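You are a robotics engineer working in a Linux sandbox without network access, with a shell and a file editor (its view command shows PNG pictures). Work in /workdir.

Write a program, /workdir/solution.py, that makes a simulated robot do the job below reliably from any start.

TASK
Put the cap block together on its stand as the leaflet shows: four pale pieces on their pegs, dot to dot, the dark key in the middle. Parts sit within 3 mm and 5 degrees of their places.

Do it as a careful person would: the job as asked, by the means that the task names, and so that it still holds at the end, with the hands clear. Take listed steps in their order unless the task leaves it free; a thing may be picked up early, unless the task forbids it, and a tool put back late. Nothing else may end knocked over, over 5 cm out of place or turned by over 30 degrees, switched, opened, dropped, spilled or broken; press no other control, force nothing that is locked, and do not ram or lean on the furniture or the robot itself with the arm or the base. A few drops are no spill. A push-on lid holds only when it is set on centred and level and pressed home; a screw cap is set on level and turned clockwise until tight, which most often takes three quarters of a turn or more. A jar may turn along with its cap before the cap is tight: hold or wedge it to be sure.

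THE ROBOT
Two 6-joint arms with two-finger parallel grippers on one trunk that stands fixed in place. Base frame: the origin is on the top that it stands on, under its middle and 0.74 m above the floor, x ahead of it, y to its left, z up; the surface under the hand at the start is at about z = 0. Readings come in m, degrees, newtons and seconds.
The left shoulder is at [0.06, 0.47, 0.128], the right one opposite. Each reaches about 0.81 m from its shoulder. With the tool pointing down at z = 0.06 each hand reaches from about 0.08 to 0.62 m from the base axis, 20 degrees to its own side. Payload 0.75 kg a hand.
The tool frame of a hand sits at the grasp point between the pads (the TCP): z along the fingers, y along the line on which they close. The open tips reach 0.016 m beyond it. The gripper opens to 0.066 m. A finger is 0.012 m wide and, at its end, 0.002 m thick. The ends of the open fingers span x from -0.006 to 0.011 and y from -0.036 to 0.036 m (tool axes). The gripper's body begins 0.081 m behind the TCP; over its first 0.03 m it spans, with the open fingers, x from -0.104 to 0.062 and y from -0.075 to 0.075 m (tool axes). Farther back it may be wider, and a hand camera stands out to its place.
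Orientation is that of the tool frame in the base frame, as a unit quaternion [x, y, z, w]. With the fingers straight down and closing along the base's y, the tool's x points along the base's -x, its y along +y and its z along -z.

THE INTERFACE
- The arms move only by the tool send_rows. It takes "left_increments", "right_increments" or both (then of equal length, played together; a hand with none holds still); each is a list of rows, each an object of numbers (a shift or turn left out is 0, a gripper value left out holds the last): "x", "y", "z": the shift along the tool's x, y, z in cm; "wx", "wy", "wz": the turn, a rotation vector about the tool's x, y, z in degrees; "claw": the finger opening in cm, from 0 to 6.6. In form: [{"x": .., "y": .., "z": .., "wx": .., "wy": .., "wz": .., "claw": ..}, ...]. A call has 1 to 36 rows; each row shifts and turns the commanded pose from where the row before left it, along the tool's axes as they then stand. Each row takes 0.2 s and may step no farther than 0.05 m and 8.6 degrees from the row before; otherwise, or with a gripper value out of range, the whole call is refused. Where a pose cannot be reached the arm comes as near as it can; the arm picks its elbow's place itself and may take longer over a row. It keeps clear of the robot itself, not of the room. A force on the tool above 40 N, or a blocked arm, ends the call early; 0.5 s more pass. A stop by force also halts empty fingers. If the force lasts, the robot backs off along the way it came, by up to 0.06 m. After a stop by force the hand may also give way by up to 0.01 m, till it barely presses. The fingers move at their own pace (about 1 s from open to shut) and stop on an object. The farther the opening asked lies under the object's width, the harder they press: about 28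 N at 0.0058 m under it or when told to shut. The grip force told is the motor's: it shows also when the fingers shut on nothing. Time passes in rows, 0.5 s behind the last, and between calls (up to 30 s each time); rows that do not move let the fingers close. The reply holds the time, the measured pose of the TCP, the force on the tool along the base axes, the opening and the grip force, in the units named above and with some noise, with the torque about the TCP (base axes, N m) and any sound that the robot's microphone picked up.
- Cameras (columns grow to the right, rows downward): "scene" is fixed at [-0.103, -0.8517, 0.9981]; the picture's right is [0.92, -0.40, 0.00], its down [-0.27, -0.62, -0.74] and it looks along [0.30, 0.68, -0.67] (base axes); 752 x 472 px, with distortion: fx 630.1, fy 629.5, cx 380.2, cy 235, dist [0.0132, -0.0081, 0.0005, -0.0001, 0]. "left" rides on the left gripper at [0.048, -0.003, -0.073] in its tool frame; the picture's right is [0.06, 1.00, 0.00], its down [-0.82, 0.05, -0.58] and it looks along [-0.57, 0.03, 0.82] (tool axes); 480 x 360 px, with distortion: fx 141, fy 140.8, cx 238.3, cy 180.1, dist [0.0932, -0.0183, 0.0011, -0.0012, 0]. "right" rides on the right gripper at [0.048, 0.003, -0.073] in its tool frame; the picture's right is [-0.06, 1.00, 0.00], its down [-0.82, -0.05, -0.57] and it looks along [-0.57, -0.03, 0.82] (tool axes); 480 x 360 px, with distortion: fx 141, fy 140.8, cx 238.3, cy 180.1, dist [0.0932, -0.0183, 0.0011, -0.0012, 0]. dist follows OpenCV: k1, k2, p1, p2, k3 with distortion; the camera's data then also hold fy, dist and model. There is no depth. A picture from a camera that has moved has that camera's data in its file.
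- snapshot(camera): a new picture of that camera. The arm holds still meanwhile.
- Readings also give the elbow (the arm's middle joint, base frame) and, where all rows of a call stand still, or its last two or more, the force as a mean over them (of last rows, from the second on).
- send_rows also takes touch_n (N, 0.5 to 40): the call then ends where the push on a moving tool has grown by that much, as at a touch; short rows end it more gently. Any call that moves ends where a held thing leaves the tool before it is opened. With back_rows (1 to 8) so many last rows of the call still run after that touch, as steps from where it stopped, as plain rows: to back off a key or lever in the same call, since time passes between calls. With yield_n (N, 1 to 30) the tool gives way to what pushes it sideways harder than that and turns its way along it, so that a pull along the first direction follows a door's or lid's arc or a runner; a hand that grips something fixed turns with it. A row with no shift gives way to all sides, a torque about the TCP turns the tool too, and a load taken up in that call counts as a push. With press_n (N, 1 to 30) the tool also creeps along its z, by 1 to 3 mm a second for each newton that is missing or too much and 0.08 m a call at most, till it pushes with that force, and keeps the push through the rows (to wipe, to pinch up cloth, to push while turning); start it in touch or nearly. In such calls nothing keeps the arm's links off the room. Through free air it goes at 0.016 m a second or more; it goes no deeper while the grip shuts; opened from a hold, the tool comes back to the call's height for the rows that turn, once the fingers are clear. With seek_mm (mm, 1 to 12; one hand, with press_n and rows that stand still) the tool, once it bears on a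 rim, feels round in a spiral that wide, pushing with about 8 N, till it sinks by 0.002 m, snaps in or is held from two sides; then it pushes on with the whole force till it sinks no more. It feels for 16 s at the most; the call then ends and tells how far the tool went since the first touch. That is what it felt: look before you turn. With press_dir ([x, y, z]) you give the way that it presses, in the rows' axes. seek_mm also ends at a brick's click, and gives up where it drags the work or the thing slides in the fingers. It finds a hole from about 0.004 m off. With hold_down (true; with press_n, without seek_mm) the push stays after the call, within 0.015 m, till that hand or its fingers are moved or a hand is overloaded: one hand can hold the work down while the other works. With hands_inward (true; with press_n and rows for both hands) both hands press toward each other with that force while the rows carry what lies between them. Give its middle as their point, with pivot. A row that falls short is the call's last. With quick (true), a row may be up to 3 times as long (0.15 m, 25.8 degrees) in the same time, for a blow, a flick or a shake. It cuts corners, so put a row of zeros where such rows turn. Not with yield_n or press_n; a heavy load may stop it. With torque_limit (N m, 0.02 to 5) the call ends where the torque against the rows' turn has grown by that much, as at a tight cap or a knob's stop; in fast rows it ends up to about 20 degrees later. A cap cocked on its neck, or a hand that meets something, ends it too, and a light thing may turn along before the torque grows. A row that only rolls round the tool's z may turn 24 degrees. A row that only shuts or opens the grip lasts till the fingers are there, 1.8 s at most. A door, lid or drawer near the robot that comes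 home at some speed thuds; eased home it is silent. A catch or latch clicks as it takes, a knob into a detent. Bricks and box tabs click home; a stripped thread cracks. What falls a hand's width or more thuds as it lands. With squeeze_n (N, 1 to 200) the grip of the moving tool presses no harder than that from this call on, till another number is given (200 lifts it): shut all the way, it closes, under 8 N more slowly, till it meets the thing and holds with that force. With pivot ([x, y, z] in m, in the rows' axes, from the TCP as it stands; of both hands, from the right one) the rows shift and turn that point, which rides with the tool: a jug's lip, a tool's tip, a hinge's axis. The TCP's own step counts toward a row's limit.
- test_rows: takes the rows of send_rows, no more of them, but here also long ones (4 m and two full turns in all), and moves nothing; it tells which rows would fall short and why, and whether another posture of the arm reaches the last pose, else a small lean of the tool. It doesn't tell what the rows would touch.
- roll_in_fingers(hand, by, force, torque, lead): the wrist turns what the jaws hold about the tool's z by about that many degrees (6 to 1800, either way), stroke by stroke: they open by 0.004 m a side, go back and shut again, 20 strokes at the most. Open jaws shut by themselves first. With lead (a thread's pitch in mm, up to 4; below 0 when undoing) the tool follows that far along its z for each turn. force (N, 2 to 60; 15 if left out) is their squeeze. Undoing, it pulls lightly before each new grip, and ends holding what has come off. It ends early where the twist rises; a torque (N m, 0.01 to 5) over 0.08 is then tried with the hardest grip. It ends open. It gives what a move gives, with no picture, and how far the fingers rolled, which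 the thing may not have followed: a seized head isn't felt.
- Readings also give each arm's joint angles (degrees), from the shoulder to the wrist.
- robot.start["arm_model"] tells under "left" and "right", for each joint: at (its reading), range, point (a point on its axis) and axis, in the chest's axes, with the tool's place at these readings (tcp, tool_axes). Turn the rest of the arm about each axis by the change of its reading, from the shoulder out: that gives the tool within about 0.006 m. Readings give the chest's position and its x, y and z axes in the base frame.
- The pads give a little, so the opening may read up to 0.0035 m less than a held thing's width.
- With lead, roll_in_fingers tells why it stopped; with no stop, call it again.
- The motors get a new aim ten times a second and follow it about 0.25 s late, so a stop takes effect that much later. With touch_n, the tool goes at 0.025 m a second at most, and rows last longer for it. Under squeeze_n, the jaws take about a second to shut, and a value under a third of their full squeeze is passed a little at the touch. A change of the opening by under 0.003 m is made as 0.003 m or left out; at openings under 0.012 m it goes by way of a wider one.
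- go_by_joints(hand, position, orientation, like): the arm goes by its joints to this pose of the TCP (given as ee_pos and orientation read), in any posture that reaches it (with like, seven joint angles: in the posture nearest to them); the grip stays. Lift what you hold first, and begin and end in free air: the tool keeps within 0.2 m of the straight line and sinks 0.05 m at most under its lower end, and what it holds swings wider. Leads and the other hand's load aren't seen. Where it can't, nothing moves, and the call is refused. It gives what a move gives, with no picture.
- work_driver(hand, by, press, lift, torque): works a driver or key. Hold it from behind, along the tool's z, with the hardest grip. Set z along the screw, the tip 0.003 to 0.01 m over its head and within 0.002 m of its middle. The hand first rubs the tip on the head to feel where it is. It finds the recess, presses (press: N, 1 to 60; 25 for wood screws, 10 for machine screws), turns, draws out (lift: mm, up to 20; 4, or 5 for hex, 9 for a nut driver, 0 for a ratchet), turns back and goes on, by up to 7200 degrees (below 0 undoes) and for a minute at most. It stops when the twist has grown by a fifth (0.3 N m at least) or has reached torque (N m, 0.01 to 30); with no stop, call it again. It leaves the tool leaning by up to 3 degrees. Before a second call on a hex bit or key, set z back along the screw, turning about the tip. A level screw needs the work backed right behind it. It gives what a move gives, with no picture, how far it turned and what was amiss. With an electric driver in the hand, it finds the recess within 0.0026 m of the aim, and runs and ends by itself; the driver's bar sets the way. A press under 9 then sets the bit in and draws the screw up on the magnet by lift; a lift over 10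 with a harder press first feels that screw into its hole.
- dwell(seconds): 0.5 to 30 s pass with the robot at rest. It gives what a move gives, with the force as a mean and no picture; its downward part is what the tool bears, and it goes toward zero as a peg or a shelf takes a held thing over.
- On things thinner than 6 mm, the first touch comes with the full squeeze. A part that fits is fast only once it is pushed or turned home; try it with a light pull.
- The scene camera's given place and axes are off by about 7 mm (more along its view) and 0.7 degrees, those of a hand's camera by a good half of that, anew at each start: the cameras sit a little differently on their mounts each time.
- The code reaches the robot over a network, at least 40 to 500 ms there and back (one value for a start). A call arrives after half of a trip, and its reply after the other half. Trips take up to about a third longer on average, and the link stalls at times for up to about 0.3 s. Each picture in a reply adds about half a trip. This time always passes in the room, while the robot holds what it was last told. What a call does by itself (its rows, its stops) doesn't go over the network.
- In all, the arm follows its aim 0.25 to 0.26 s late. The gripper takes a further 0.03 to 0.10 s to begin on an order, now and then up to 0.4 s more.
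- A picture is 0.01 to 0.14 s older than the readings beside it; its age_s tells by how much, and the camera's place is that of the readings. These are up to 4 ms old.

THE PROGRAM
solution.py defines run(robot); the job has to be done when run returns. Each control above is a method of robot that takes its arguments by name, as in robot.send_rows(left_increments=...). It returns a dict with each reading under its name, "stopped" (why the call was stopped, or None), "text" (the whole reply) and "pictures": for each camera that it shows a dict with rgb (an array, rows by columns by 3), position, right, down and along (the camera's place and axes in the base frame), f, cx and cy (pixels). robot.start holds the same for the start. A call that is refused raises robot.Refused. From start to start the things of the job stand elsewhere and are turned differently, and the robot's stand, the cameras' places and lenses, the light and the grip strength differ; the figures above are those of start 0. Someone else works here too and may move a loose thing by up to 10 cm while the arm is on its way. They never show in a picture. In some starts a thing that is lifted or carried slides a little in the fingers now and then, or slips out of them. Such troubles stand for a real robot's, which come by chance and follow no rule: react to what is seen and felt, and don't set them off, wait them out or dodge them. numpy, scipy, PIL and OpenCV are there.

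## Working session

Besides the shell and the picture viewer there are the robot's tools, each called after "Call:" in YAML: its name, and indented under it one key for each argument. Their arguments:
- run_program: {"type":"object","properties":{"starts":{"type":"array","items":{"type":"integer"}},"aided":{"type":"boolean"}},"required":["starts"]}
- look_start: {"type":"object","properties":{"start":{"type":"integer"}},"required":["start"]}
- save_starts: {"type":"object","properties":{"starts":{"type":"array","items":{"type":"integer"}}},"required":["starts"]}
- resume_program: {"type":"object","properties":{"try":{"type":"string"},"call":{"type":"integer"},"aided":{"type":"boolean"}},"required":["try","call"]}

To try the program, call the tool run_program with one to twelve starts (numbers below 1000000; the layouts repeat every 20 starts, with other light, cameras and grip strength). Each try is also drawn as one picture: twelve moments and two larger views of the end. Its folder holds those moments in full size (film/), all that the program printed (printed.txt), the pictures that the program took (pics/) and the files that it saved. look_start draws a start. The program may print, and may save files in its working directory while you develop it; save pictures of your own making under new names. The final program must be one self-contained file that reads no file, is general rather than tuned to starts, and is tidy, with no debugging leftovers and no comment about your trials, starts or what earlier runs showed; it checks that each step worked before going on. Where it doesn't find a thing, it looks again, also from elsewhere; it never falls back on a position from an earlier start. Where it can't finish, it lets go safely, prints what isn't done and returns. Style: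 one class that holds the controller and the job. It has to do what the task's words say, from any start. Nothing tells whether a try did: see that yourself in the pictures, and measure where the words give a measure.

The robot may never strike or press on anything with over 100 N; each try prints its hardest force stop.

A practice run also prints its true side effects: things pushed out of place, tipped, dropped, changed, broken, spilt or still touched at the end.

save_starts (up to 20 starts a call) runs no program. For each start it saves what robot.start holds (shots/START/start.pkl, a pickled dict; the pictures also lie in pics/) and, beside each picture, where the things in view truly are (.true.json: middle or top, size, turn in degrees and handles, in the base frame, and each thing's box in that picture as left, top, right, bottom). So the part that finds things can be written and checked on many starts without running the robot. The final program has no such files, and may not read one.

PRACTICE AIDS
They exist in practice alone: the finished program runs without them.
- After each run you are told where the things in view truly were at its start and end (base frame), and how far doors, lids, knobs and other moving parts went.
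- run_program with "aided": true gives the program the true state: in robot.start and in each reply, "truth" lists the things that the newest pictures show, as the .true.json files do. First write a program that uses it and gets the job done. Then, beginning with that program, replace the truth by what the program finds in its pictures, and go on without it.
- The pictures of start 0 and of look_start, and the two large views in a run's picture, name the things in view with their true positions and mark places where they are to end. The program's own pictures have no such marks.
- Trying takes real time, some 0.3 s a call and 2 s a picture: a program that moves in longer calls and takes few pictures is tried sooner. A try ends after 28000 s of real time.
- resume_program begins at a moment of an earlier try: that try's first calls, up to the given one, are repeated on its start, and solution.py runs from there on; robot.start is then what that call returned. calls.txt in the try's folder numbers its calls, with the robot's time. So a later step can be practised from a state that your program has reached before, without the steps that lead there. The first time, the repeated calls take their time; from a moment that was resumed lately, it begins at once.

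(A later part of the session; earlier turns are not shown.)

```bash
cd /workdir; ls; wc -l src/*; cat build.sh; cat src/c_motion.py
```

```text
build.sh
dev
pics
runs
sab.sh
shots
solution.py
src
src_v1
src_v2
src_v3
src_v4
start0
v
  478 src/a_head.py
  364 src/b_vision.py
  363 src/c_motion.py
  366 src/d_job.py
 1571 total
#!/bin/bash
cd /workdir
if [ "$1" = final ]; then cat src/[a-d]_*.py > solution.py; else cat src/[a-d]_*.py dev/dbg.py > solution.py; fi
python3 -c "import ast;ast.parse(open('/workdir/solution.py').read())" && wc -l solution.py

    # ---- Moving -----------------------------------------------------------------------------

    def solve(self, hand, tool):
        """The joint readings at which the tool truly has this pose."""
        return arm_joints(hand, invert(self.value[hand + " base"]) @ tool) - self.value[hand]

    def tool_at(self, hand, joints):
        return self.value[hand + " base"] @ arm_frames(hand, joints + self.value[hand])[0]

    def take_reply(self, hand, reply):
        self.reply = reply
        joints = arm_joints(hand, self.read_tool(hand))
        self.loosen(hand, np.eye(6) * (0.06 * DEG) ** 2 * np.abs(joints - self.joints[hand]).max())
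        self.joints[hand] = joints

    def command_joints(self, hand, joints):
        """Sends the arm to these joint readings outright, which also makes its commanded pose known."""
        self.heading[hand] = np.clip((joints - self.joints[hand]) / DEG, -1, 1)
        self.command[hand] = tool = arm_frames(hand, joints + self.sag[hand])[0]
        self.take_reply(hand, self.robot.go_by_joints(
            hand=hand, position=tool[:3, 3].tolist(), like=np.insert(joints / DEG, 2, 0).tolist(),
            orientation=Rotation.from_matrix(tool[:3, :3]).as_quat().tolist()))

    def anchor(self, hand):
        """Commands the arm anew where it stands, drawn in a little if it is at full stretch."""
        tool = self.read_tool(hand)
        inward = unit((self.pivot(hand + " base") - tool[:3, 3]) * (1, 1, 0))
        nearby = (arm_joints(hand, shift(*step * inward) @ tool) for step in np.arange(0, 0.02, 0.002))
        self.command_joints(hand, next(filter(reachable, nearby), self.joints[hand]))

    def send(self, hand, rows, **options):
        """Plays rows; tells whether they ran to their end."""
        for first in range(0, len(rows), 36):
            self.take_reply(hand, self.robot.send_rows(**{hand + "_increments": rows[first:first + 36]}, **options))
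            if self.reply["stopped"] or "out of reach" in self.reply["text"]:
                self.anchor(hand)
                return False
        return True

    def path(self, hand, stops, stride):
        """Joint readings along these stops, about a stride apart, easing in and out."""
        stops = np.array([start + (end - start) * share for start, end in zip(stops, stops[1:])
                          for share in (0, 0.25, 0.5, 0.75)] + [stops[-1]])
        tools = [arm_frames(hand, joints)[0] for joints in stops]
        steps = np.maximum(list(map(sweep, tools, tools[1:])), 0.2 * np.abs(np.diff(stops, axis=0)).max(1))
        along = np.r_[0, np.cumsum(steps + 1e-9)]
        eased = along[-1] * (1 - np.cos(np.linspace(0, np.pi, int(along[-1] / stride) + 2)[1:])) / 2
        return np.array([np.interp(eased, along, angles) for angles in stops.T]).T

    def drive(self, hand, stops, stride=0.02, touching=False, **options):
        """Moves through these joint readings, making up for each joint's sag and friction."""
        rows, last = [], self.joints[hand]
        for joints in self.path(hand, [last] + stops, stride):
            self.heading[hand] = np.clip(self.heading[hand] + (joints - last) / (0.06 * DEG), -1, 1)
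            command = arm_frames(hand, joints + self.sag[hand] + self.heading[hand] * FRICTION)[0]
            rows += rows_between(self.command[hand], command)
            self.command[hand], last = command, joints
        if not self.send(hand, rows + [{}] * 2, **options):
            return False
        if sweep(self.read_tool(hand), self.command[hand]) > 0.05:
            self.anchor(hand)
            return False
        if not touching:
            lag = arm_joints(hand, self.command[hand]) - self.joints[hand] - self.heading[hand] * FRICTION
            self.sag[hand] = np.clip(0.3 * self.sag[hand] + 0.7 * lag, SAG - DEG, SAG + DEG)
        return True

    def slide_to(self, hand, tool, touching=False):
        """A short, slow, straight move of the tool."""
        here = self.where(hand)
        count = int(gap(here, tool)[0] / 0.04) + 1
        stops = [self.solve(hand, shift(*(here - tool)[:3, 3] * i / count) @ tool) for i in reversed(range(count))]
        return self.drive(hand, stops, 0.008, touching)

    def settle(self, hand, tool, tolerance):
        """Corrects the tool's pose until it is within tolerance; height and angles matter less."""
        for _ in range(4):
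            here = self.where(hand)
            miss = (here - tool)[:3, 3] * (1, 1, 0.4)
            if max(np.linalg.norm(miss), 0.07 * gap(here, tool)[1]) < tolerance:
                return True
            if not self.slide_to(hand, tool):
                break
        return False

    def bear_down(self, hand, rows, force, **options):
        """Plays rows while the tool presses straight down with this force."""
        if self.send(hand, rows, press_n=force, press_dir=(-self.read_tool(hand)[2, :3]).tolist(), **options):
            self.anchor(hand)

    def set_fingers(self, hand, opening):
        self.send(hand, [{"claw": 100 * opening}, {}, {}])

    # ---- Planning ---------------------------------------------------------------------------

    def obstacles(self, ignoring=None, built=()):
        """Solids in the way, each with the pose that takes points into its frame; some pieces as if built in."""
        result = [(pose(), planes) for planes in self.fixtures]
        if self.leaflet is not None:
            result.append((invert(self.leaflet), solid(LEAFLET, [(-0.265, 0, 0.134)])))
        for name in set(self.known()) - self.doubted - {ignoring}:
            if name in built:
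                result.append((invert(self.where("stand")), self.shapes[name].planes - (0, 0, 0, 0.004)))
            elif self.parent[name] not in SIDE:
                shape = self.shapes[name]
                result.append((invert(self.where(name)), shape.bulk if name == "stand" else shape.planes))
        return result

    def clearance(self, points, obstacles):
        return min(distance(planes, apply(inward, points)).min() for inward, planes in obstacles)

    def headroom(self, points, obstacles):
        """The clearance from the table as well."""
        return min(self.clearance(points, obstacles), points[:, 2].min())

    def room(self, name, place):
        return self.headroom(apply(place, self.shapes[name].skin), self.obstacles(name))

    def stretch_to(self, hand, tool, elbow):
        """Joint readings for a tool position, and how far the tool leans outward to keep the elbow this bent."""
        outward = unit((tool[:3, 3] - self.pivot(hand + " base")) * (1, 1, 0))
        for lean in np.arange(0, 31, 2) * DEG:
            joints = self.solve(hand, about(tool[:3, 3], lean * np.cross(outward, UP)) @ tool)
            if joints[2] > elbow:
                return (joints if reachable(joints) else None), lean
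        return None, 0.0

    def route(self, hand, end):
        """Stops on a clear way to these joint readings, or None. A load is kept low, an empty hand high."""
        start, load, obstacles = self.joints[hand], self.held(hand), self.obstacles()
        points = np.r_[finger_points(self.opening(hand)), self.body]
        if load:
            points = np.r_[points, apply(self.value[load], self.shapes[load].skin)]
        sure = len(self.known()) == len(THINGS) and not self.doubted
        level = 0.025 if sure and load else HEIGHT + 0.025 if sure else HEIGHT + STAND_TOP + 0.025
        direct = [self.tool_at(hand, joints) for joints in np.linspace(start, end, 11)]
        count = int(sum(map(sweep, direct, direct[1:])) / LATTICE) + 1
        direct = [self.tool_at(hand, joints) for joints in np.linspace(start, end, count + 1)]
        first, last = (0, 0, 0), (count, 0, 0)
        rooms = {node: self.headroom(apply(direct[node[0]], points), obstacles) for node in (first, last)}

        @lru_cache(None)
        def visit(node):
            """The joint readings at a node (along, outward, up), and the cost of a step through it."""
            tool = direct[node[0]]
            outward = unit((tool[:3, 3] - self.pivot(hand + " base")) * (1, 1, 0))
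            elbow = min(45 * DEG, np.interp(node[0], (0, count), (start[2], end[2])) - DEG)
            joints, lean = self.stretch_to(hand, shift(*LATTICE * (node[1] * outward + node[2] * UP)) @ tool, elbow)
            if joints is None:
                return None, np.inf
            placed = apply(self.tool_at(hand, joints), points)
            room, above = self.headroom(placed, obstacles), placed[:, 2].min() - level
            needed = min(0.018, *(free - 0.003 + 0.003 * np.linalg.norm(np.subtract(node, at))
                                  for at, free in rooms.items()))
            cost = 1 + (max(0.032 - room, 0) / 0.008) ** 2 + max(-200 * above, 15 * above * bool(load))
            return joints, cost + (lean / (12 * DEG)) ** 2 if room > needed else np.inf

        queue, came_from = [(0.0, 0.0, first, None)], {}
        while queue and last not in came_from and len(came_from) < 6000 and rooms[last] > -0.002:
            _, cost, node, previous = heapq.heappop(queue)
            if node in came_from:
                continue
            came_from[node] = previous
            for step in product((0, 1), (-1, 0, 1), (-1, 0, 1)):
                onward = tuple(a + b for a, b in zip(node, step))
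                if onward[0] <= count and onward not in came_from and visit(onward)[1] < np.inf:
                    total = cost + visit(onward)[1] * np.linalg.norm(step)
                    remaining = 2.5 * np.linalg.norm(np.subtract(onward, last))
                    heapq.heappush(queue, (total + remaining, total, onward, node))
        if last not in came_from:
            return None
        stops, node = [end], came_from[last]
        while node != first:
            stops, node = [visit(node)[0]] + stops, came_from[node]
        return stops

    def travel(self, hand, tool):
        """Takes the tool through free air to this pose, with the other arm out of the way."""
        if self.working not in (None, hand):
            self.park(self.working)
        if self.working is None:
            self.anchor(hand)
        self.working, end = hand, self.solve(hand, tool)
        stops = reachable(end) and self.route(hand, end)
        return bool(stops) and self.drive(hand, stops, 0.011 if self.held(hand) else 0.02)

    def parking(self, hand):
        return pose(DOWN, (0.28, 0.47 * SIDE[hand], 0.3))

    def park(self, hand):
        if not any(self.travel(hand, self.parking(hand)) for _ in range(3)):
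            raise RuntimeError(f"the {hand} arm doesn't get out of the way")
        self.working = None

    def look_at(self, hand, point, reach, lean=10, slant=0, roll=0):
        """Takes a picture of a point from about this far; returns the things that it confirms."""
        offset, points = np.asarray(point) - self.pivot(hand + " base"), np.r_[finger_points(OPEN), self.body]
        for more in range(0, 45, 5):
            axes = (turn(z=np.arctan2(offset[1], offset[0])) @ turn(y=-(lean + more) * DEG)
                    @ turn(x=slant * DEG) @ DOWN @ turn(z=roll * DEG))
            tool = pose(axes, point) @ shift(-0.03, 0, 0.073 - reach)
            if reachable(self.solve(hand, tool)) and self.headroom(apply(tool, points), self.obstacles()) > 0.025:
                return self.observe(hand) if self.travel(hand, tool) else set()
        return set()

    def hover(self, name, place, tool):
        """The tool drawn back from a piece until its tips are above it."""
        top = apply(place, self.shapes[name].corners)[:, 2].max()
        return tool @ shift(z=min((top + 0.028 - apply(tool, (0, 0, 0.016))[2]) / tool[2, 2], -0.02))

    def release_height(self, name, grip):
        """How far above its place a piece is let go: the fingers can't follow the key into its slot."""
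        return max(HEIGHT + 0.002 - apply(grip, finger_points(OPEN))[:, 2].min(), 0) if name == "key" else 0.0

    def ease(self, hand, tools):
        """How easily an arm goes through these tool poses; -inf if it can't."""
        joints = np.array([self.solve(hand, tool) for tool in tools])
        if not reachable(joints) or np.abs(np.diff(joints, axis=0)).max() > 60 * DEG:
            return -np.inf
        stretch = max(45 - joints[:, 2].min() / DEG, 0)
        return -np.arccos(-tools[0][2, 2]) - (stretch / 20) ** 2 - 0.05 * abs(joints[0, 5])

    def rate(self, hand, name, grip, place, obstacles, least=0.001):
        """How well a hand can take or leave a piece at a place (None: in the block); -inf if it can't."""
        lift = (0, 0, 0.03)
        if place is None:
            lift = np.subtract(STAGING[name], (0, 0, self.release_height(name, grip)))
            place = self.where("stand") @ shift(z=self.release_height(name, grip))
        tool = place @ grip
        if tool[2, 2] > -0.3:
            return -np.inf
        hover = self.hover(name, place, tool)
        ease = self.ease(hand, [tool, hover, shift(*lift) @ tool])
        if ease == -np.inf:
            return ease
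        points = np.r_[finger_points(OPEN), self.body]
        descent = np.concatenate([apply(tool + (hover - tool) * share, points) for share in (0, 0.3, 0.6, 1)])
        room = min(self.headroom(descent, obstacles), distance(self.shapes[name].planes, apply(grip, self.body)).min())
        return ease + 150 * min(room, 0.014) if room > least else -np.inf

    def options(self, name, place, among=None, built=(), firm=True):
        """Ratings of the hands and grips that suit a piece at a place, best first."""
        obstacles, grips = self.obstacles(name, built), self.shapes[name].grips
        among = among or [(hand, index) for hand, (index, grip) in product(SIDE, enumerate(grips))
                          if grip.firm == firm and (not grip.steep or place is not None and lying(place))]
        ratings = [(self.rate(hand, name, grips[index].tool, place, obstacles) - grips[index].cost
                    - self.setbacks[name, hand, index], (hand, index)) for hand, index in among]
        return {option: rating for rating, option in sorted(ratings, reverse=True) if rating > -np.inf}

    def free_spots(self, name, near):
        """Upright poses on the table with room all round, those nearest to a point first."""
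        shape, obstacles = self.shapes[name], self.obstacles(name)
        grid = product(np.arange(0.1, 0.45, 0.04), np.arange(-0.32, 0.33, 0.04))
        for (x, y), yaw in product(sorted(grid, key=lambda xy: np.hypot(*(xy - near[:2]))), range(0, 360, 45)):
            spot = pose(turn(z=yaw * DEG), (x, y, 0)) @ shape.upright
            if self.clearance(apply(spot, shape.skin), obstacles) > 0.035:
                yield spot

    def stopovers(self, name, takes, puts):
        """Rated ways to leave a piece on a spot from which it can be taken into the block."""
        for spot in self.free_spots(name, self.where("stand")[:3, 3]):
            retakes = self.options(name, spot, list(puts)[:8])
            leaves = retakes and self.options(name, spot, list(takes))
            if leaves:
                onward = max(retakes[option] + puts[option] for option in retakes)
                yield max((takes[option] + leaves[option] + onward, option, spot) for option in leaves)

    def plan_carry(self, name, aside):
        """The hand, grip and goal for a piece's next move; the goal is a spot on the table if no grip does it all."""
        takes, puts = self.options(name, self.where(name)), self.options(name, None)
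        direct = not (aside or lying(self.where(name)))
        choices = [(takes[option] + puts[option], option, None) for option in takes if option in puts and direct]
        for some in (dict(islice(takes.items(), 24)), dict(islice(takes.items(), 24, 72))):
            if some and puts and not choices:
                choices = list(islice(self.stopovers(name, some, puts), 25))
        if not choices:
            return None
        _, (hand, index), spot = max(choices, key=lambda choice: choice[0])
        return SimpleNamespace(hand=hand, index=index, grip=self.shapes[name].grips[index].tool, spot=spot)

    def plan_stroke(self, name, place, strokes):
        """The best hand and stroke out of these (opening, tool poses, cost); None if none is clear and in reach."""
        obstacles, best, to_beat = self.obstacles(name), None, -np.inf
        for (opening, tools, cost), hand in product(strokes, SIDE):
            poses = [self.hover(name, place, tools[0])] + tools + [tools[-1] @ shift(z=-0.04)]
            rating, room = self.ease(hand, poses[:2] + poses[-2:]) - cost, 0.014
            if rating + 150 * room <= to_beat:
                continue
            points = np.r_[finger_points(opening), self.body]
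            for tool in poses:
                room = min(room, self.headroom(apply(tool, points), obstacles)) if room > 0.003 else 0
            if room > 0.003 and rating + 150 * room > to_beat and self.ease(hand, poses) > -np.inf:
                best = SimpleNamespace(hand=hand, opening=opening, tools=[invert(place) @ tool for tool in tools])
                to_beat = rating + 150 * room
        return best

    def plan_righting(self, name, place):
        """A stroke that rolls a lying piece onto its foot by the upper edge, as a book is pulled from a shelf.

        The fingertips come down on the piece, go ahead and sink. On the key's sloping faces they would slip.
        """
        shape, obstacles = self.shapes[name], self.obstacles(name)
        if not 87 * DEG < tilt(place) < 130 * DEG or apply(place, shape.corners)[:, 2].min() > 0.004:
            return None
        ahead, top, rolled = unit(place[:3, 2] * (-1, -1, 0)), unit(place[2, :3] * (1, 1, 0)), place
        inner = np.r_[shape.centre[:2], 0.007]
        touch = apply(place, inner + 0.1 * top * (1 - entry_depth(shape.planes, inner + 0.1 * top, inner[None], 0)[0]))
        for _ in range(int(tilt(place) / (5 * DEG)) - 2):
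            if self.clearance(apply(rolled, shape.skin), obstacles) < 0.002:
                return None
            corners = apply(rolled, shape.corners)
            rolled = about(corners[(corners @ (UP - 0.04 * ahead)).argmin()], 5 * DEG * np.cross(UP, ahead)) @ rolled
            if tilt(rolled) < 50 * DEG:
                rolled = shift(*-0.002 * ahead) @ rolled
        end = touch + (0.8 * touch[2] + 0.06 * (tilt(place) - np.pi / 2)) * ahead
        tips = touch + 0.008 * UP, touch + 0.001 * UP, end, np.r_[end[:2], 0.012]
        return self.plan_stroke(name, place, (
            (0.0, [pose(leaning(ahead, *angles), tip) @ shift(z=-0.016) for tip in tips], 0.0)
            for angles in product((15, 25, 35), (0, 15, -15), (90, -90))))

    def pushes(self, name, ahead):
        """Ways to set the fingertips behind a piece, as (opening, tool pose, cost); high up if it is upside down."""
        shape, place = self.shapes[name], self.where(name)
        height = self.middle(name)[2] if self.raised(name) else 0.07 if tilt(place) > 150 * DEG else 0.01
        fingers = (0.024, 0), (0.024, 180), (0, 90), (0, -90)
        for (opening, roll), *leans in product(fingers, (-20, -5, 15), (0, 20, -20)):
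            tool = pose(leaning(ahead, *leans, roll), (*self.middle(name)[:2], height)) @ shift(z=-0.016)
            points = apply(tool, finger_points(opening)) - np.arange(0, 0.2, 0.004)[:, None, None] * ahead
            clear = distance(shape.planes, apply(invert(place), points)).min(1) > 0.008
            yield opening, shift(*-0.004 * clear.argmax() * ahead) @ tool, 0.02 * leans[0] + (opening == 0)

    def plan_slide(self, name):
        """A stroke that drags or pushes a piece to where it can be gripped or righted, or else into the open.

        A piece that lies on the stand goes away from its lowest edge, so that it rides over the pegs.
        """
        shape, place, obstacles = self.shapes[name], self.where(name), self.obstacles(name)
        skin, landed, second_best = apply(place, shape.skin), place, (-np.inf, None)
        headings = self.random.permutation(ring(1, 1, count=24))
        if self.raised(name):
            edge = skin[skin[:, 2] < skin[:, 2].min() + 0.003].mean(0)
            headings = headings[headings @ unit((self.middle(name) - edge) * (1, 1, 0)) > 0.6]
            skin, landed = skin + PEG_TOP * UP, shift(z=-self.lowest(name)) @ place
        pinches = [(OPEN, place @ shape.grips[index].tool, shape.grips[index].cost)
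                   for _, index in islice(self.options(name, place, firm=False), 20)]
        ways = [pinches, None] if pinches else [None]
        for way, length, ahead in product(ways, (0.04, 0.07, 0.1, 0.14, 0.18), headings):
            steps, goal = np.linspace(0, length, int(length / 0.015) + 2), shift(*length * ahead) @ landed
            rooms = [self.clearance(skin + ahead * step, obstacles) for step in steps]
            room, remote = self.clearance(apply(goal, shape.skin), obstacles), remoteness(apply(goal, shape.centre))
            if (min(rooms) < min(rooms[0] - 0.004, 0.002) or room < 0.005
                    or remote > max(1, remoteness(self.middle(name)))):
                continue
            stroke = self.plan_stroke(name, place, (
                (opening, [shift(*ahead * step) @ tool for step in steps], cost)
                for opening, tool, cost in way or self.pushes(name, ahead)))
            if stroke and (self.plan_righting(name, goal) or self.options(name, goal)):
                return stroke
            promise = min(room, 0.06) - 0.06 * remote - 0.1 * length
            if stroke and promise > second_best[0]:
                second_best = promise, stroke
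        return second_best[1]
```

```bash
cd /workdir; cat src/a_head.py; cat src/d_job.py
```

```text
"""Puts the cap block together: brow, nape, both sides and then the key.

One Kalman filter holds the arms' calibration and the poses of the stand and the pieces. Every
picture corrects it, by matching the outlines of the known shapes. All pieces are described in
the frame of the finished block (origin in the middle of the stand's top, x toward the nape, y
toward the green dot), so a piece is home when its frame coincides with the stand's.
"""
import heapq
from collections import Counter
from functools import lru_cache
from itertools import chain, islice, product
from types import SimpleNamespace

import cv2
import numpy as np
from scipy.spatial import ConvexHull
from scipy.spatial.transform import Rotation

DEG = np.pi / 180
PIECES = ("brow", "nape", "green side", "black side", "key")
THINGS = ("stand",) + PIECES
SIDE = {"left": 1, "right": -1}

# The block and its stand (m).
HEIGHT = 0.08732
HALF_WIDTH = 0.0246
SLOT_FOOT, SLOT_SLOPE = 0.0182, 0.0985
STAND_TOP = 0.05
PEG_TOP = 0.015
LEAFLET = np.array([(x, y, z) for x, z in ((0, 0), (0.134, 0.265), (0.193, 0)) for y in (-0.21, 0.21)])

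# The directions in a piece's frame that can point down after it has fallen over.
FALLEN = {"brow": [(0, 1, 0), (0, -1, 0), (1, 0, SLOT_SLOPE), (-0.93, 0, 0.37)],
          "nape": [(0, 1, 0), (0, -1, 0), (-1, 0, SLOT_SLOPE), (0.88, 0, 0.47)],
          "green side": [(0, -1, 0), (0, 0.98, 0.18)],
          "black side": [(0, 1, 0), (0, -0.98, 0.18)],
          "key": [(0, 1, 0), (1, 0, -SLOT_SLOPE), (0.02, 0, 1)]}

# The arms.
JOINT_RANGE = DEG * np.array([[-60, 170], [-98, 66], [24, 172], [-170, 170], [8, 122], [-170, 170]])
UPPER_ARM, FOREARM, HAND_LENGTH = np.array([0.0596, 0, 0.3]), 0.3, 0.1997
OPEN = 0.066
LATTICE = 0.02
UP = np.array([0.0, 0.0, 1.0])
DOWN = np.diag([-1.0, 1.0, -1.0])
SAG = DEG * np.array([0, -1.0, -0.45, 0, 0, 0])
FRICTION = DEG * np.array([0.13, 0.6, 0.38, 0.15, 0.15, 0.15])

# Where the fingers hold each piece (x, z), and where it waits before it is let down into its place.
GRIP_POINT = {"brow": (-0.055, 0.047), "nape": (0.053, 0.047), "green side": (0, 0.05), "black side": (0, 0.05),
              "key": (0, 0.08)}
STAGING = {"brow": (0, 0, 0.04), "nape": (0, 0, 0.04), "green side": (0, 0.022, 0.04),
           "black side": (0, -0.022, 0.04), "key": (0, 0, HEIGHT + 0.022)}

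# Ways for a hand to look at a point: distance (m), and the tool's lean, slant and roll (degrees).
VIEWS = ((0.25, 10, 0, 0), (0.22, 20, 25, 75), (0.22, 5, 0, 140), (0.22, 40, 0, 0), (0.22, 20, -25, -75),
         (0.22, 20, -25, 0), (0.22, 20, 25, 0), (0.22, 10, 0, -140), (0.25, 30, 0, 90), (0.25, 30, 0, -90))
MOVES = 80

# Six filter states belong to each of these: a hand's joint offsets, or a frame's turn and shift.
STATES = ([hand + part for hand in SIDE for part in ("", " base", " camera")]
          + ["scene camera"] + list(THINGS))
SLOT = {name: slice(6 * i, 6 * i + 6) for i, name in enumerate(STATES)}


def turn(x=0.0, y=0.0, z=0.0):
    return cv2.Rodrigues(np.array([x, y, z], float))[0]


def turn_vector(matrix):
    return Rotation.from_matrix(matrix[:3, :3]).as_rotvec()


def pose(rotation=np.eye(3), position=(0, 0, 0)):
    result = np.eye(4)
    result[:3, :3], result[:3, 3] = rotation, position
    return result


def shift(x=0.0, y=0.0, z=0.0):
    return pose(position=(x, y, z))


def invert(frame):
    return pose(frame[:3, :3].T, -frame[:3, :3].T @ frame[:3, 3])


def apply(frame, points):
    return np.asarray(points) @ frame[:3, :3].T + frame[:3, 3]


def unit(vectors):
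    return vectors / np.maximum(np.linalg.norm(vectors, axis=-1, keepdims=True), 1e-12)


def spread(degrees, millimetres):
    """Variances of a frame's turn and shift."""
    return np.diag(np.r_[np.ones(3) * degrees * DEG, np.ones(3) * millimetres / 1000] ** 2)


def on_table(degrees, millimetres):
    """Variances of a thing that can only turn and slide on the table."""
    return spread(np.array([0.02, 0.02, degrees]), np.array([millimetres, millimetres, 0.1]))


def about(point, vector):
    """A turn about an axis through a point."""
    return pose(turn(*vector), point) @ shift(*-np.asarray(point))


def resting(place):
    """Whether a piece stands upright on the table."""
    return tilt(place) < 0.5 * DEG and abs(place[2, 3]) < 0.002


def lying(place):
    return tilt(place) > 45 * DEG


def tilt(place):
    return np.arccos(np.clip(place[2, 2], -1, 1))


def arm_frames(hand, joints):
    """Tool pose at these joint angles, and the twist that each joint gives."""
    swivel = np.array([0.0, 0.0, -SIDE[hand]])
    hinge = np.array([0.0, 1.0, 0.0])
    links = ((0.06, 0.47 * SIDE[hand], 0.128), 0, UPPER_ARM, (0, 0, FOREARM), 0, 0)
    frame, twists = np.eye(4), []
    for link, axis, angle in zip(links, (swivel, hinge, hinge, swivel, hinge, swivel), joints):
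        frame = frame @ pose(turn(*axis * angle), link)
        axis = frame[:3, :3] @ axis
        twists.append(np.r_[axis, np.cross(frame[:3, 3], axis)])
    return frame @ shift(z=HAND_LENGTH), np.array(twists).T


def arm_joints(hand, tool):
    """Joint angles for a tool pose; out of reach, the elbow comes out straight."""
    wrist = apply(tool, (0, 0, -HAND_LENGTH)) - (0.06, 0.47 * SIDE[hand], 0.128)
    upper, crook = np.linalg.norm(UPPER_ARM), np.arctan2(UPPER_ARM[0], UPPER_ARM[2])
    bend = np.arccos(np.clip((wrist @ wrist - upper ** 2 - FOREARM ** 2) / (2 * upper * FOREARM), -1, 1))
    waist = np.arctan2(wrist[1], wrist[0])
    shoulder = (np.arctan2(np.hypot(*wrist[:2]), wrist[2]) - crook
                - np.arctan2(FOREARM * np.sin(bend), upper + FOREARM * np.cos(bend)))
    rest = (turn(z=waist) @ turn(y=shoulder + bend + crook)).T @ tool[:3, :3]
    sign = -SIDE[hand]
    return np.array([sign * waist, shoulder, bend + crook, sign * np.arctan2(rest[1, 2], rest[0, 2]),
                     np.arccos(np.clip(rest[2, 2], -1, 1)), sign * np.arctan2(rest[2, 1], -rest[2, 0])])


def reachable(joints):
    return bool(np.all((joints > JOINT_RANGE[:, 0]) & (joints < JOINT_RANGE[:, 1])))


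def gap(first, second):
    """Distance and angle between two poses."""
    return np.linalg.norm(first[:3, 3] - second[:3, 3]), np.linalg.norm(turn_vector(invert(first) @ second))


def sweep(first, second):
    """About how far the hand's outermost points move between two poses."""
    length, angle = gap(first, second)
    return max(length, 0.12 * angle)


def rows_between(start, end):
    """Rows that take the commanded pose from one place to the next within the step limits."""
    length, angle = gap(start, end)
    count = int(max(length / 0.045, angle / (8 * DEG))) + 1
    step = invert(start) @ end
    spin = turn_vector(step) / count
    return [dict(zip(("x", "y", "z", "wx", "wy", "wz"),
                     np.r_[100 * turn(*-spin * i) @ step[:3, 3] / count, spin / DEG].tolist()))
            for i in range(count)]


def finger_points(opening):
    """Points on both fingers, in the tool's frame."""
    return np.array([(0.002 + x * min(0.006 + 0.3 * back, 0.025), side * (opening / 2 + y * (0.003 + 0.36 * back)),
                      0.016 - back)
                     for back, x, y, side in product(np.linspace(0, 0.08, 9), (-1, 0, 1), (0, 1), (-1, 1))])


def body_points():
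    """Points on the gripper's rail, its two camera housings and the wrist, in the tool's frame."""
    rail = product((-0.027, 0, 0.027), np.linspace(-0.076, 0.076, 9), (-0.081, -0.125))
    front = product((0.045, 0.064), (-0.02, 0, 0.02), (-0.07, -0.1))
    back = product((-0.05, -0.08, -0.106), (-0.026, 0, 0.026), (-0.098, -0.14))
    return np.r_[list(rail), list(front), list(back), ring(0.05, 0.05, -0.17, 8), ring(0.05, 0.05, -0.22, 8)]


def leaning(ahead, forward, sideways, roll):
    """Axes of a tool that points down, with its back end leaning ahead and to the left (degrees)."""
    axes = np.c_[ahead, np.cross(UP, ahead), UP]
    return axes @ turn(-sideways * DEG, forward * DEG) @ DOWN @ turn(z=roll * DEG)


def cut(points, plane):
    """Corners of a convex body's part behind the plane (normal, offset)."""
    triangles = ConvexHull(points).simplices
    height = points @ plane[:3] + plane[3]
    a, b = triangles.ravel(), np.roll(triangles, 1, axis=1).ravel()
    a, b = a[height[a] * height[b] < 0], b[height[a] * height[b] < 0]
    share = (height[a] / (height[a] - height[b]))[:, None]
    points = np.r_[points[height <= 0], points[a] + share * (points[b] - points[a])]
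    return points[ConvexHull(points).vertices]


def solid(corners, normals=np.empty((0, 3))):
    """Planes that enclose these points closely."""
    directions = [d for d in product((-1, -0.4, 0, 0.4, 1), repeat=3) if np.abs(d).max() == 1]
    normals = unit(np.r_[directions, normals])
    return np.c_[normals, -(corners @ normals.T).max(0)]


def distance(planes, points):
    """Lower bound of each point's distance from a solid; negative inside."""
    return (points @ planes[:, :3].T + planes[:, 3]).max(-1)


def ring(a, b, z=0.0, count=32):
    angles = np.arange(count) * 2 * np.pi / count
    return np.c_[a * np.cos(angles), b * np.sin(angles), np.full(count, z)]


def robot_solids():
    """The robot's mast and the feet of its arms."""
    mast = np.r_[ring(0.055, 0.055), ring(0.055, 0.055, 0.1), ring(0.05, 0.05, 0.6) - (0.15, 0, 0)]
    foot = np.r_[ring(0.1, 0.1), ring(0.06, 0.06, 0.13), ring(0.04, 0.04, 0.05) - (0.16, 0, 0)]
    return [solid(mast)] + [solid(foot + (0.06, 0.47 * side, 0)) for side in SIDE.values()]


def remoteness(point):
    """0 in the middle of the table that both arms reach, 1 at the rim of the safe area."""
    return np.hypot((point[0] - 0.27) / 0.23, point[1] / 0.42)


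def dot(colour, centre, normal, radius):
    normal = unit(np.array(normal, float))
    across = np.linalg.svd(normal[None])[2][1:]
    return SimpleNamespace(colour=colour, centre=np.array(centre), normal=normal, radius=radius,
                           corners=centre + ring(radius, radius)[:, :2] @ across)


def make_grips(name, corners):
    """Tool poses in a piece's frame, across its flat sides; each with a cost for being off its middle."""
    places = [(0, 0)] if name == "key" else product((0, 0.012, -0.012), [0])
    if "side" in name:
        places = product((0, 0.015, -0.015, 0.028, -0.028, 0.04, -0.04), (0, 0.007, 0.014))
    grips = []
    for along, up in places:
        x, z = np.add(GRIP_POINT[name], (along, up))
        across = corners[(np.abs(corners[:, 0] - x) < 0.008) & (corners[:, 2] > z - 0.016), 1]
        point, cost = (x, (across.min() + across.max()) / 2, z), (along / 0.026) ** 2 + (up / 0.01) ** 2
        grips += [SimpleNamespace(tool=pose(turn(y=lean * DEG) @ turn(z=flip) @ DOWN, point),
                                  cost=cost, firm=cost < 1.8, steep=abs(lean) > 50)
                  for lean, flip in product(np.linspace(-69, 69, 19), (0, np.pi))]
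    return grips


def laid(shape, down):
    """Pose of a piece that rests on the table at the origin, with this direction of it pointing down."""
    down = unit(np.array(down, float))
    rotation = turn(*unit(np.cross(UP, down)) * np.arccos(-down[2]))
    return pose(rotation, np.r_[-(rotation @ shape.centre)[:2], -(shape.corners @ rotation[2]).min()])


def stood(shape, place):
    """The pose on the table of a piece that is about upright."""
    return pose(turn(z=turn_vector(place)[2]), apply(place, shape.centre * (1, 1, 0)) * (1, 1, 0)) @ shape.upright


def make_shapes():
    """The stand's top and the five pieces, which are cut from one dome."""
    level, angle = np.meshgrid(np.sin(np.linspace(0, np.pi / 2, 24)), np.arange(96) * np.pi / 48)
    radius = (1 - level ** 3.539) ** (1 / 2.566)
    dome = np.stack([0.09532 * radius * np.cos(angle) - 0.00612 * level - 0.00037 * level ** 2,
                     0.07797 * radius * np.sin(angle) * (1 + 0.0434 * np.cos(angle)),
                     HEIGHT * level], -1).reshape(-1, 3)
    strip = [(0, 1, 0, -HALF_WIDTH), (0, -1, 0, -HALF_WIDTH)]
    cuts = {"brow": strip + [(1, 0, SLOT_SLOPE, SLOT_FOOT)],
            "nape": strip + [(-1, 0, SLOT_SLOPE, SLOT_FOOT)],
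            "green side": [(0, -1, 0, HALF_WIDTH)],
            "black side": [(0, 1, 0, HALF_WIDTH)],
            "key": strip + [(s, 0, -SLOT_SLOPE, 0.0003 - SLOT_FOOT) for s in (1, -1)]}
    dots = {"brow": [dot("red", (-0.0777, 0, 0.0709), (-0.62, 0, 0.79), 0.0064)],
            "nape": [dot("blue", (0.0679, 0, 0.071), (0.57, 0, 0.82), 0.0064)],
            "green side": [dot("green", (-0.0053, 0.05925, 0.0712), (0, 0.67, 0.74), 0.0064)],
            "black side": [dot("black", (-0.0053, -0.05925, 0.0712), (0, -0.67, 0.74), 0.0064)],
            "key": []}
    joint_gaps = {"brow": (0, 0, 0), "nape": (0.001, 0, 0), "green side": (0.0005, 0.0006, 0),
                  "black side": (0.0005, -0.0006, 0), "key": (0.0005, 0, 0)}
    top = ring(0.10665, 0.08965, -0.0012)
    shapes = {"stand": SimpleNamespace(
        corners=top, centre=np.zeros(3), paint="grey", planes=solid(np.r_[top, top - (0, 0, 0.012)]),
        bulk=solid(np.r_[top, top - (0, 0, STAND_TOP), ring(0.085, 0.065, PEG_TOP)]), upright=shift(z=STAND_TOP),
        dots=[dot(colour, (x, y, 0.0), (0, 0, 1), 0.0045) for colour, x, y in
              (("red", -0.1016, 0), ("blue", 0.1016, 0), ("green", 0, 0.0847), ("black", 0, -0.0847))])}
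    for name in PIECES:
        corners, planes = dome, np.array(cuts[name], float)
        for plane in planes:
            corners = cut(corners, plane)
        corners = corners + joint_gaps[name]
        for mark in dots[name]:
            mark.centre, mark.corners = mark.centre + joint_gaps[name], mark.corners + joint_gaps[name]
        planes = solid(corners, planes[:, :3])
        low, high = corners.min(0), corners.max(0)
        grid = np.array(list(product(*(np.linspace(a, b, int((b - a) / 0.015) + 2) for a, b in zip(low, high)))))
        skin = np.r_[corners[np.unique((corners @ planes[:, :3].T).argmax(0))],
                     grid[np.abs(distance(planes, grid) + 0.002) < 0.003]]
        shape = shapes[name] = SimpleNamespace(
            corners=corners, centre=(low + high) / 2, planes=planes, skin=skin, dots=dots[name],
            paint="dark" if name == "key" else "pale", grips=make_grips(name, corners))
        shape.upright, shape.fallen = laid(shape, -UP), [laid(shape, down) for down in FALLEN[name]]
    key = shapes["key"]
    key.mouth = key.corners[key.corners[:, 2] > 0.9 * HEIGHT] * (1.025, 1.04, 1)
    return shapes


def camera_pose(picture):
    u, _, vt = np.linalg.svd(np.array([picture["right"], picture["down"], picture["along"]], float).T)
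    return pose(u @ vt, picture["position"])


def make_view(camera, picture):
    """A picture with its lens, balanced colours and a mask for each paint."""
    rgb = np.asarray(picture["rgb"], np.float32)
    smooth = cv2.GaussianBlur(rgb, (0, 0), 0.7) + 4
    total = smooth.sum(2)
    lit, cast = (total > 90) & (total < 700), (smooth[..., 0] - smooth[..., 2]) / total
    neutral = lit & (np.abs(cast - np.percentile(cast[lit], 25)) < 0.04)
< truncated lines 332-548 >
... 0.06)
        return False

    def draw_back(self, hand, length):
        """Draws the tool straight back, as far as the reach allows."""
        for tool in (self.where(hand) @ shift(z=-back) for back in np.arange(length, 0, -0.01)):
            if reachable(self.solve(hand, tool)):
                self.slide_to(hand, tool)
                return

    def lift(self, hand, name):
        """Lifts a gripped piece, easing it away first from anything on the table that it stands close to."""
        tool, obstacles = self.where(hand), self.obstacles(name)
        points = np.r_[apply(self.where(name), self.shapes[name].skin), apply(tool, finger_points(self.opening(hand)))]
        aside = max(np.r_[np.zeros((1, 3)), ring(0.012, 0.012, count=12)],
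                    key=lambda step: min(self.clearance(points + step, obstacles), 0.008))
        if aside.any() and points[:, 2].min() < 0.02:
            tool = shift(*aside) @ tool
            self.slide_to(hand, shift(z=0.006) @ tool, touching=True)
        if self.still_holds(hand, name):
            self.slide_to(hand, shift(z=0.03) @ tool)

    def come_down(self, hand, name, grip, shares):
        """Nears a tool pose on a piece in stages, looking at each; backs off if the piece isn't as expected."""
        expected = self.where(name)
        hover = self.hover(name, expected, expected @ grip)
        if not self.travel(hand, hover):
            return False
        for share in shares + (None,):
            if name not in self.observe(hand):
                self.doubted.add(name)
                break
            tool = self.where(name) @ grip
            length, angle = gap(tool, expected @ grip)
            if length > 0.012 or angle > 8 * DEG:
                break
            if share is None:
                return True
            tool = tool + (self.hover(name, self.where(name), tool) - tool) * share
            self.settle(hand, tool, 0.002)
            if gap(self.where(hand), tool)[0] > 0.006:
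                break
        self.slide_to(hand, hover)
        return False

    def pick(self, hand, name, grip):
        """Grips and lifts a piece; one that slides in the fingers meanwhile is put back."""
        if not self.come_down(hand, name, grip, (0.75, 0.4, 0.0)):
            return False
        origin, standing = self.where(name), resting(self.where(name))
        self.set_fingers(hand, 0)
        self.attach(name, hand)
        self.loosen(name, spread(2, 2))
        if self.still_holds(hand, name):
            self.observe(hand)
            self.lift(hand, name)
        seen = self.check_load(hand, name)
        if standing and self.held(hand) and not (seen and sweep(invert(self.value[name]), grip) < 0.015):
            print(f"The {name} sits badly in the fingers and is put back.")
            self.put_down(hand, name, pose(origin[:3, :3], self.where(name)[:3, 3] * (1, 1, 0)))
        return seen and self.parent[name] == hand

    def check_load(self, hand, name):
        """Whether the piece is felt and seen in the hand."""
        return self.still_holds(hand, name) and any(name in self.observe(hand) for _ in range(2))

    def tool_for(self, name, place):
        """The tool pose that brings the held piece to a place."""
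        return place @ invert(self.value[name])

    def bring(self, hand, name, place):
        """Carries the held piece through free air to a place."""
        for _ in range(3):
            arrived = self.travel(hand, self.tool_for(name, place))
            if not self.check_load(hand, name):
                return False
            if arrived:
                return True
        return False

    def in_block(self, name):
        """Where the foot of a piece is, in the stand's frame."""
        foot = self.shapes[name].centre * (1, 1, 0)
        return apply(invert(self.where("stand")) @ self.where(name), foot) - foot

    def align(self, hand, name, offset, tolerance):
        """Holds a piece at an offset from its place in the block, checked by pictures."""
        for _ in range(3):
            if self.rate(hand, name, invert(self.value[name]), None, self.obstacles(name), -0.003) == -np.inf:
                return False
            self.settle(hand, self.tool_for(name, self.where("stand") @ offset), tolerance)
            if not self.check_load(hand, name):
                return False
            miss = (self.where(hand) - self.tool_for(name, self.where("stand") @ offset))[:3, 3] * (1, 1, 0.4)
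            if np.linalg.norm(miss) < 1.5 * tolerance:
                break
        return np.linalg.norm(miss) < 0.004

    def press_to(self, hand, name, offset):
        """Moves a held piece toward an offset from its place, in touch or not; returns the height it gets to."""
        self.slide_to(hand, self.tool_for(name, self.where("stand") @ offset), touching=True)
        return self.in_block(name)[2]

    def feel_in(self, hand, name):
        """Rubs a piece round on whatever it bears on until it sinks; returns the height it gets to."""
        self.bear_down(hand, [{}] * 3, 8, seek_mm=4)
        return self.in_block(name)[2]

    def insert(self, hand, name):
        """Brings a held piece from its staging place onto its pegs, or into its slot."""
        self.offered.add(name)
        outward = unit(np.array(STAGING[name]) * (1, 1, 0))
        mouth = HEIGHT if name == "key" else PEG_TOP
        above, near, within = (shift(*out * outward[:2], mouth + up)
                               for out, up in ((0.005, 0.015), (0.001, 0.006), (0.0005, -0.009)))
        for _ in range(4):
            if not (self.align(hand, name, above, 0.002) and self.align(hand, name, near, 0.0012)):
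                return False
            height, end = self.press_to(hand, name, within), self.release_height(name, invert(self.value[name]))
            if height > mouth - 0.003 and self.check_load(hand, name):
                height = self.feel_in(hand, name)
            for push in (0.001, 0.005, 0.01, 0.016):
                if end + 0.0015 < height < mouth - 0.003 and self.still_holds(hand, name):
                    height = self.press_to(hand, name, shift(z=end - push))
            if not (self.check_load(hand, name) or self.held(hand)):
                return False
            if self.in_block(name)[2] < end + 0.0025:
                return True
            self.press_to(hand, name, shift(z=mouth + 0.015))
        return False

    def let_go(self, hand, name, parent):
        """Opens the hand and draws it back, leaving the piece in the block or on the table."""
        self.drive(hand, [self.joints[hand]], touching=True)
        tool, place = self.where(hand), self.where(name)
        self.set_fingers(hand, OPEN)
        if parent:
            self.assume(name, parent, pose(), spread(0.3, 0.5))
        else:
            self.assume(name, None, stood(self.shapes[name], place), on_table(2, 2))
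        self.draw_back(hand, gap(tool, self.hover(name, place, tool))[0])
        if name not in self.observe(hand):
            self.doubted.add(name)

    def put_down(self, hand, name, place):
        """Lowers the held piece onto a place right below it, and lets go."""
        for height in (0.008, -0.004):
            if self.still_holds(hand, name) and self.where(name)[2, 3] > place[2, 3] + height:
                self.slide_to(hand, self.tool_for(name, shift(z=height) @ place), touching=height < 0)
        if self.still_holds(hand, name):
            self.let_go(hand, name, None)

    def set_on_table(self, hand, name, spots):
        """Stands the held piece on the first of these spots that it can be brought to, or else right below."""
        obstacles = self.obstacles(name)
        suited = (spot for spot in spots if self.parent[name] == hand
                  and self.rate(hand, name, invert(self.value[name]), spot, obstacles) > -np.inf)
        for spot in islice(suited, 4):
            if self.travel(hand, self.tool_for(name, shift(z=0.03) @ spot)):
                self.check_load(hand, name)
                self.put_down(hand, name, spot)
            self.still_holds(hand, name)
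        if self.parent[name] == hand:
            below = (shift(z=-drop) @ self.where(name) for drop in np.arange(0, 1, 0.002))
            self.put_down(hand, name, next(place for place in below if self.room(name, place) < 0))
            self.doubted.add(name)

    def carry(self, name, aside=False):
        """Takes a piece into the block or, if need be, to a better spot; tells whether there was a way to try."""
        plan = self.plan_carry(name, aside)
        if plan is None:
            return False
        hand = plan.hand
        self.setbacks[name, hand, plan.index] += 0.15
        self.setbacks[name] += aside
        if (self.pick(hand, name, plan.grip) and plan.spot is None
                and self.bring(hand, name, self.where("stand") @ shift(*STAGING[name])) and self.insert(hand, name)):
            self.let_go(hand, name, "stand")
        elif self.held(hand):
            planned = [] if plan.spot is None else [plan.spot]
            self.set_on_table(hand, name, chain(planned, self.free_spots(name, self.middle(name))))
        return True

    def roll_up(self, hand, start, end):
        """Bears down on a lying piece, draws it ahead, and follows it down as it rolls onto its foot."""
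        self.slide_to(hand, start, touching=True)
        step = 100 * (end - start)[:3, 3] @ self.read_tool(hand)[:3, :3] / 22
        self.bear_down(hand, [{}] * 4 + [dict(zip("xyz", step.tolist()))] * 22 + [{}] * 10, 10)

    def nudge(self, name):
        """Rights or slides a piece that has no firm grip; tells whether there was a way to try."""
        righting = self.plan_righting(name, self.where(name))
        plan = righting or self.plan_slide(name)
        if plan is None:
            return False
        hand, pinch = plan.hand, plan.opening == OPEN
        if self.come_down(hand, name, plan.tools[0], (0.75, 0.4, 0.0) if pinch else (1.0,)):
            tools = [self.where(name) @ tool for tool in plan.tools]
            self.set_fingers(hand, 0 if pinch else plan.opening)
            ready = pinch or self.settle(hand, tools[0], 0.002) or gap(self.where(hand), tools[0])[0] < 0.004
            if ready and righting:
                self.roll_up(hand, *tools[1:3])
            elif ready:
                self.drive(hand, [self.solve(hand, tool) for tool in tools[1:]], 0.003, touching=True, touch_n=20)
            if pinch:
                self.set_fingers(hand, OPEN)
            self.draw_back(hand, 0.07)
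            self.set_fingers(hand, OPEN)
            self.doubted.add(name)
        return True

    def advance(self, name):
        """One move toward building a piece in. Pieces that the block would shut in are set aside first."""
        def near(other, point):
            return not self.seated(other) and np.linalg.norm(self.middle(other) - point) < 0.22

        later = sorted(PIECES[PIECES.index(name) + 1:], key=lambda other: np.linalg.norm(self.in_block(other)))
        shut_in = (other for other in later if near(other, self.middle("stand"))
                   and not self.options(other, self.where(other), built=PIECES[:PIECES.index(other)]))
        crowding = (other for other in later if near(other, self.middle(name)) and self.setbacks[other] < 2)
        if not (any(self.carry(other, aside=True) or self.nudge(other) for other in shut_in)
                or self.carry(name) or self.nudge(name) or any(self.carry(other, aside=True) for other in crowding)):
            self.setbacks[name, "no hold"] += 1
            if self.setbacks[name, "no hold"] > 2:
                raise RuntimeError(f"there is no way to take hold of the {name}")
            self.doubted.add(name)

    def press_key(self):
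        """Presses the key home with the shut fingertips; tells whether it is felt to be flush."""
        stand, tips = self.where("stand"), finger_points(0)
        strokes = []
        for heading, lean in product(ring(1, 1, count=8), (0, 12, 24)):
            axes = leaning(heading, lean, 0, 0)
            lowest = axes @ tips[(tips @ axes[2]).argmin()]
            strokes.append((0.0, [pose(axes, apply(stand, (0, 0, HEIGHT + 0.012)) - lowest)], 0.0))
        plan = self.plan_stroke("key", stand, strokes)
        if not (plan and self.come_down(plan.hand, "key", plan.tools[0], ())):
            return False
        self.set_fingers(plan.hand, 0)
        for depth in (0, 0.017, 0.024):
            self.slide_to(plan.hand, self.where("stand") @ shift(z=-depth) @ plan.tools[0], touching=depth > 0)
            height = apply(invert(self.where("stand")) @ self.where(plan.hand), tips)[:, 2].min() - HEIGHT
            if height < 0.0015:
                break
        self.draw_back(plan.hand, 0.04)
        self.set_fingers(plan.hand, OPEN)
        if abs(height) > 0.0028:
            self.doubted.add("key")
        if height < -0.006:
            self.offered.discard("key")
        return "key" not in self.doubted

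    def inspect(self):
        """Whether every piece is seen in its place."""
        unseen = set(PIECES)
        for hand, (_, *angles) in product(sorted(SIDE, key=lambda hand: hand != self.working), VIEWS):
            unseen -= self.look_at(hand, self.middle("stand") + HEIGHT * UP, 0.15, *angles)
            if not unseen:
                break
        self.doubted |= unseen
        return all(map(self.seated, PIECES))

    def build(self):
        """Finds what is missing and builds in the next piece, until the whole block is seen to be together."""
        self.survey()
        for _ in range(MOVES):
            missing = [name for name in PIECES if name in self.doubted or name not in self.value]
            if missing:
                self.find(missing[0])
            elif not all(map(self.seated, PIECES)):
                self.advance(next(name for name in PIECES if not self.seated(name)))
            elif self.press_key() and self.inspect():
                return
        raise RuntimeError("the block doesn't come together")

    def withdraw(self):
        """Sets down whatever is still held, and parks the arm."""
        hand = self.working
        if hand and self.held(hand):
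            name = self.held(hand)
            self.set_on_table(hand, name, self.free_spots(name, self.middle(name)))
        if hand:
            self.park(hand)

    def run(self):
        """Does the job; whatever happens, the hands end empty and clear, and the outcome is told."""
        for step in (self.build, self.withdraw):
            try:
                step()
            except Exception as trouble:
                print(f"Not done: {trouble}.")
        loose = [name for name in PIECES if name not in self.value or not self.seated(name)]
        print("Not in the block: " + ", ".join(loose) + "." if loose else "The cap block is together.")


def run(robot):
    CapBlockJob(robot).run()
```

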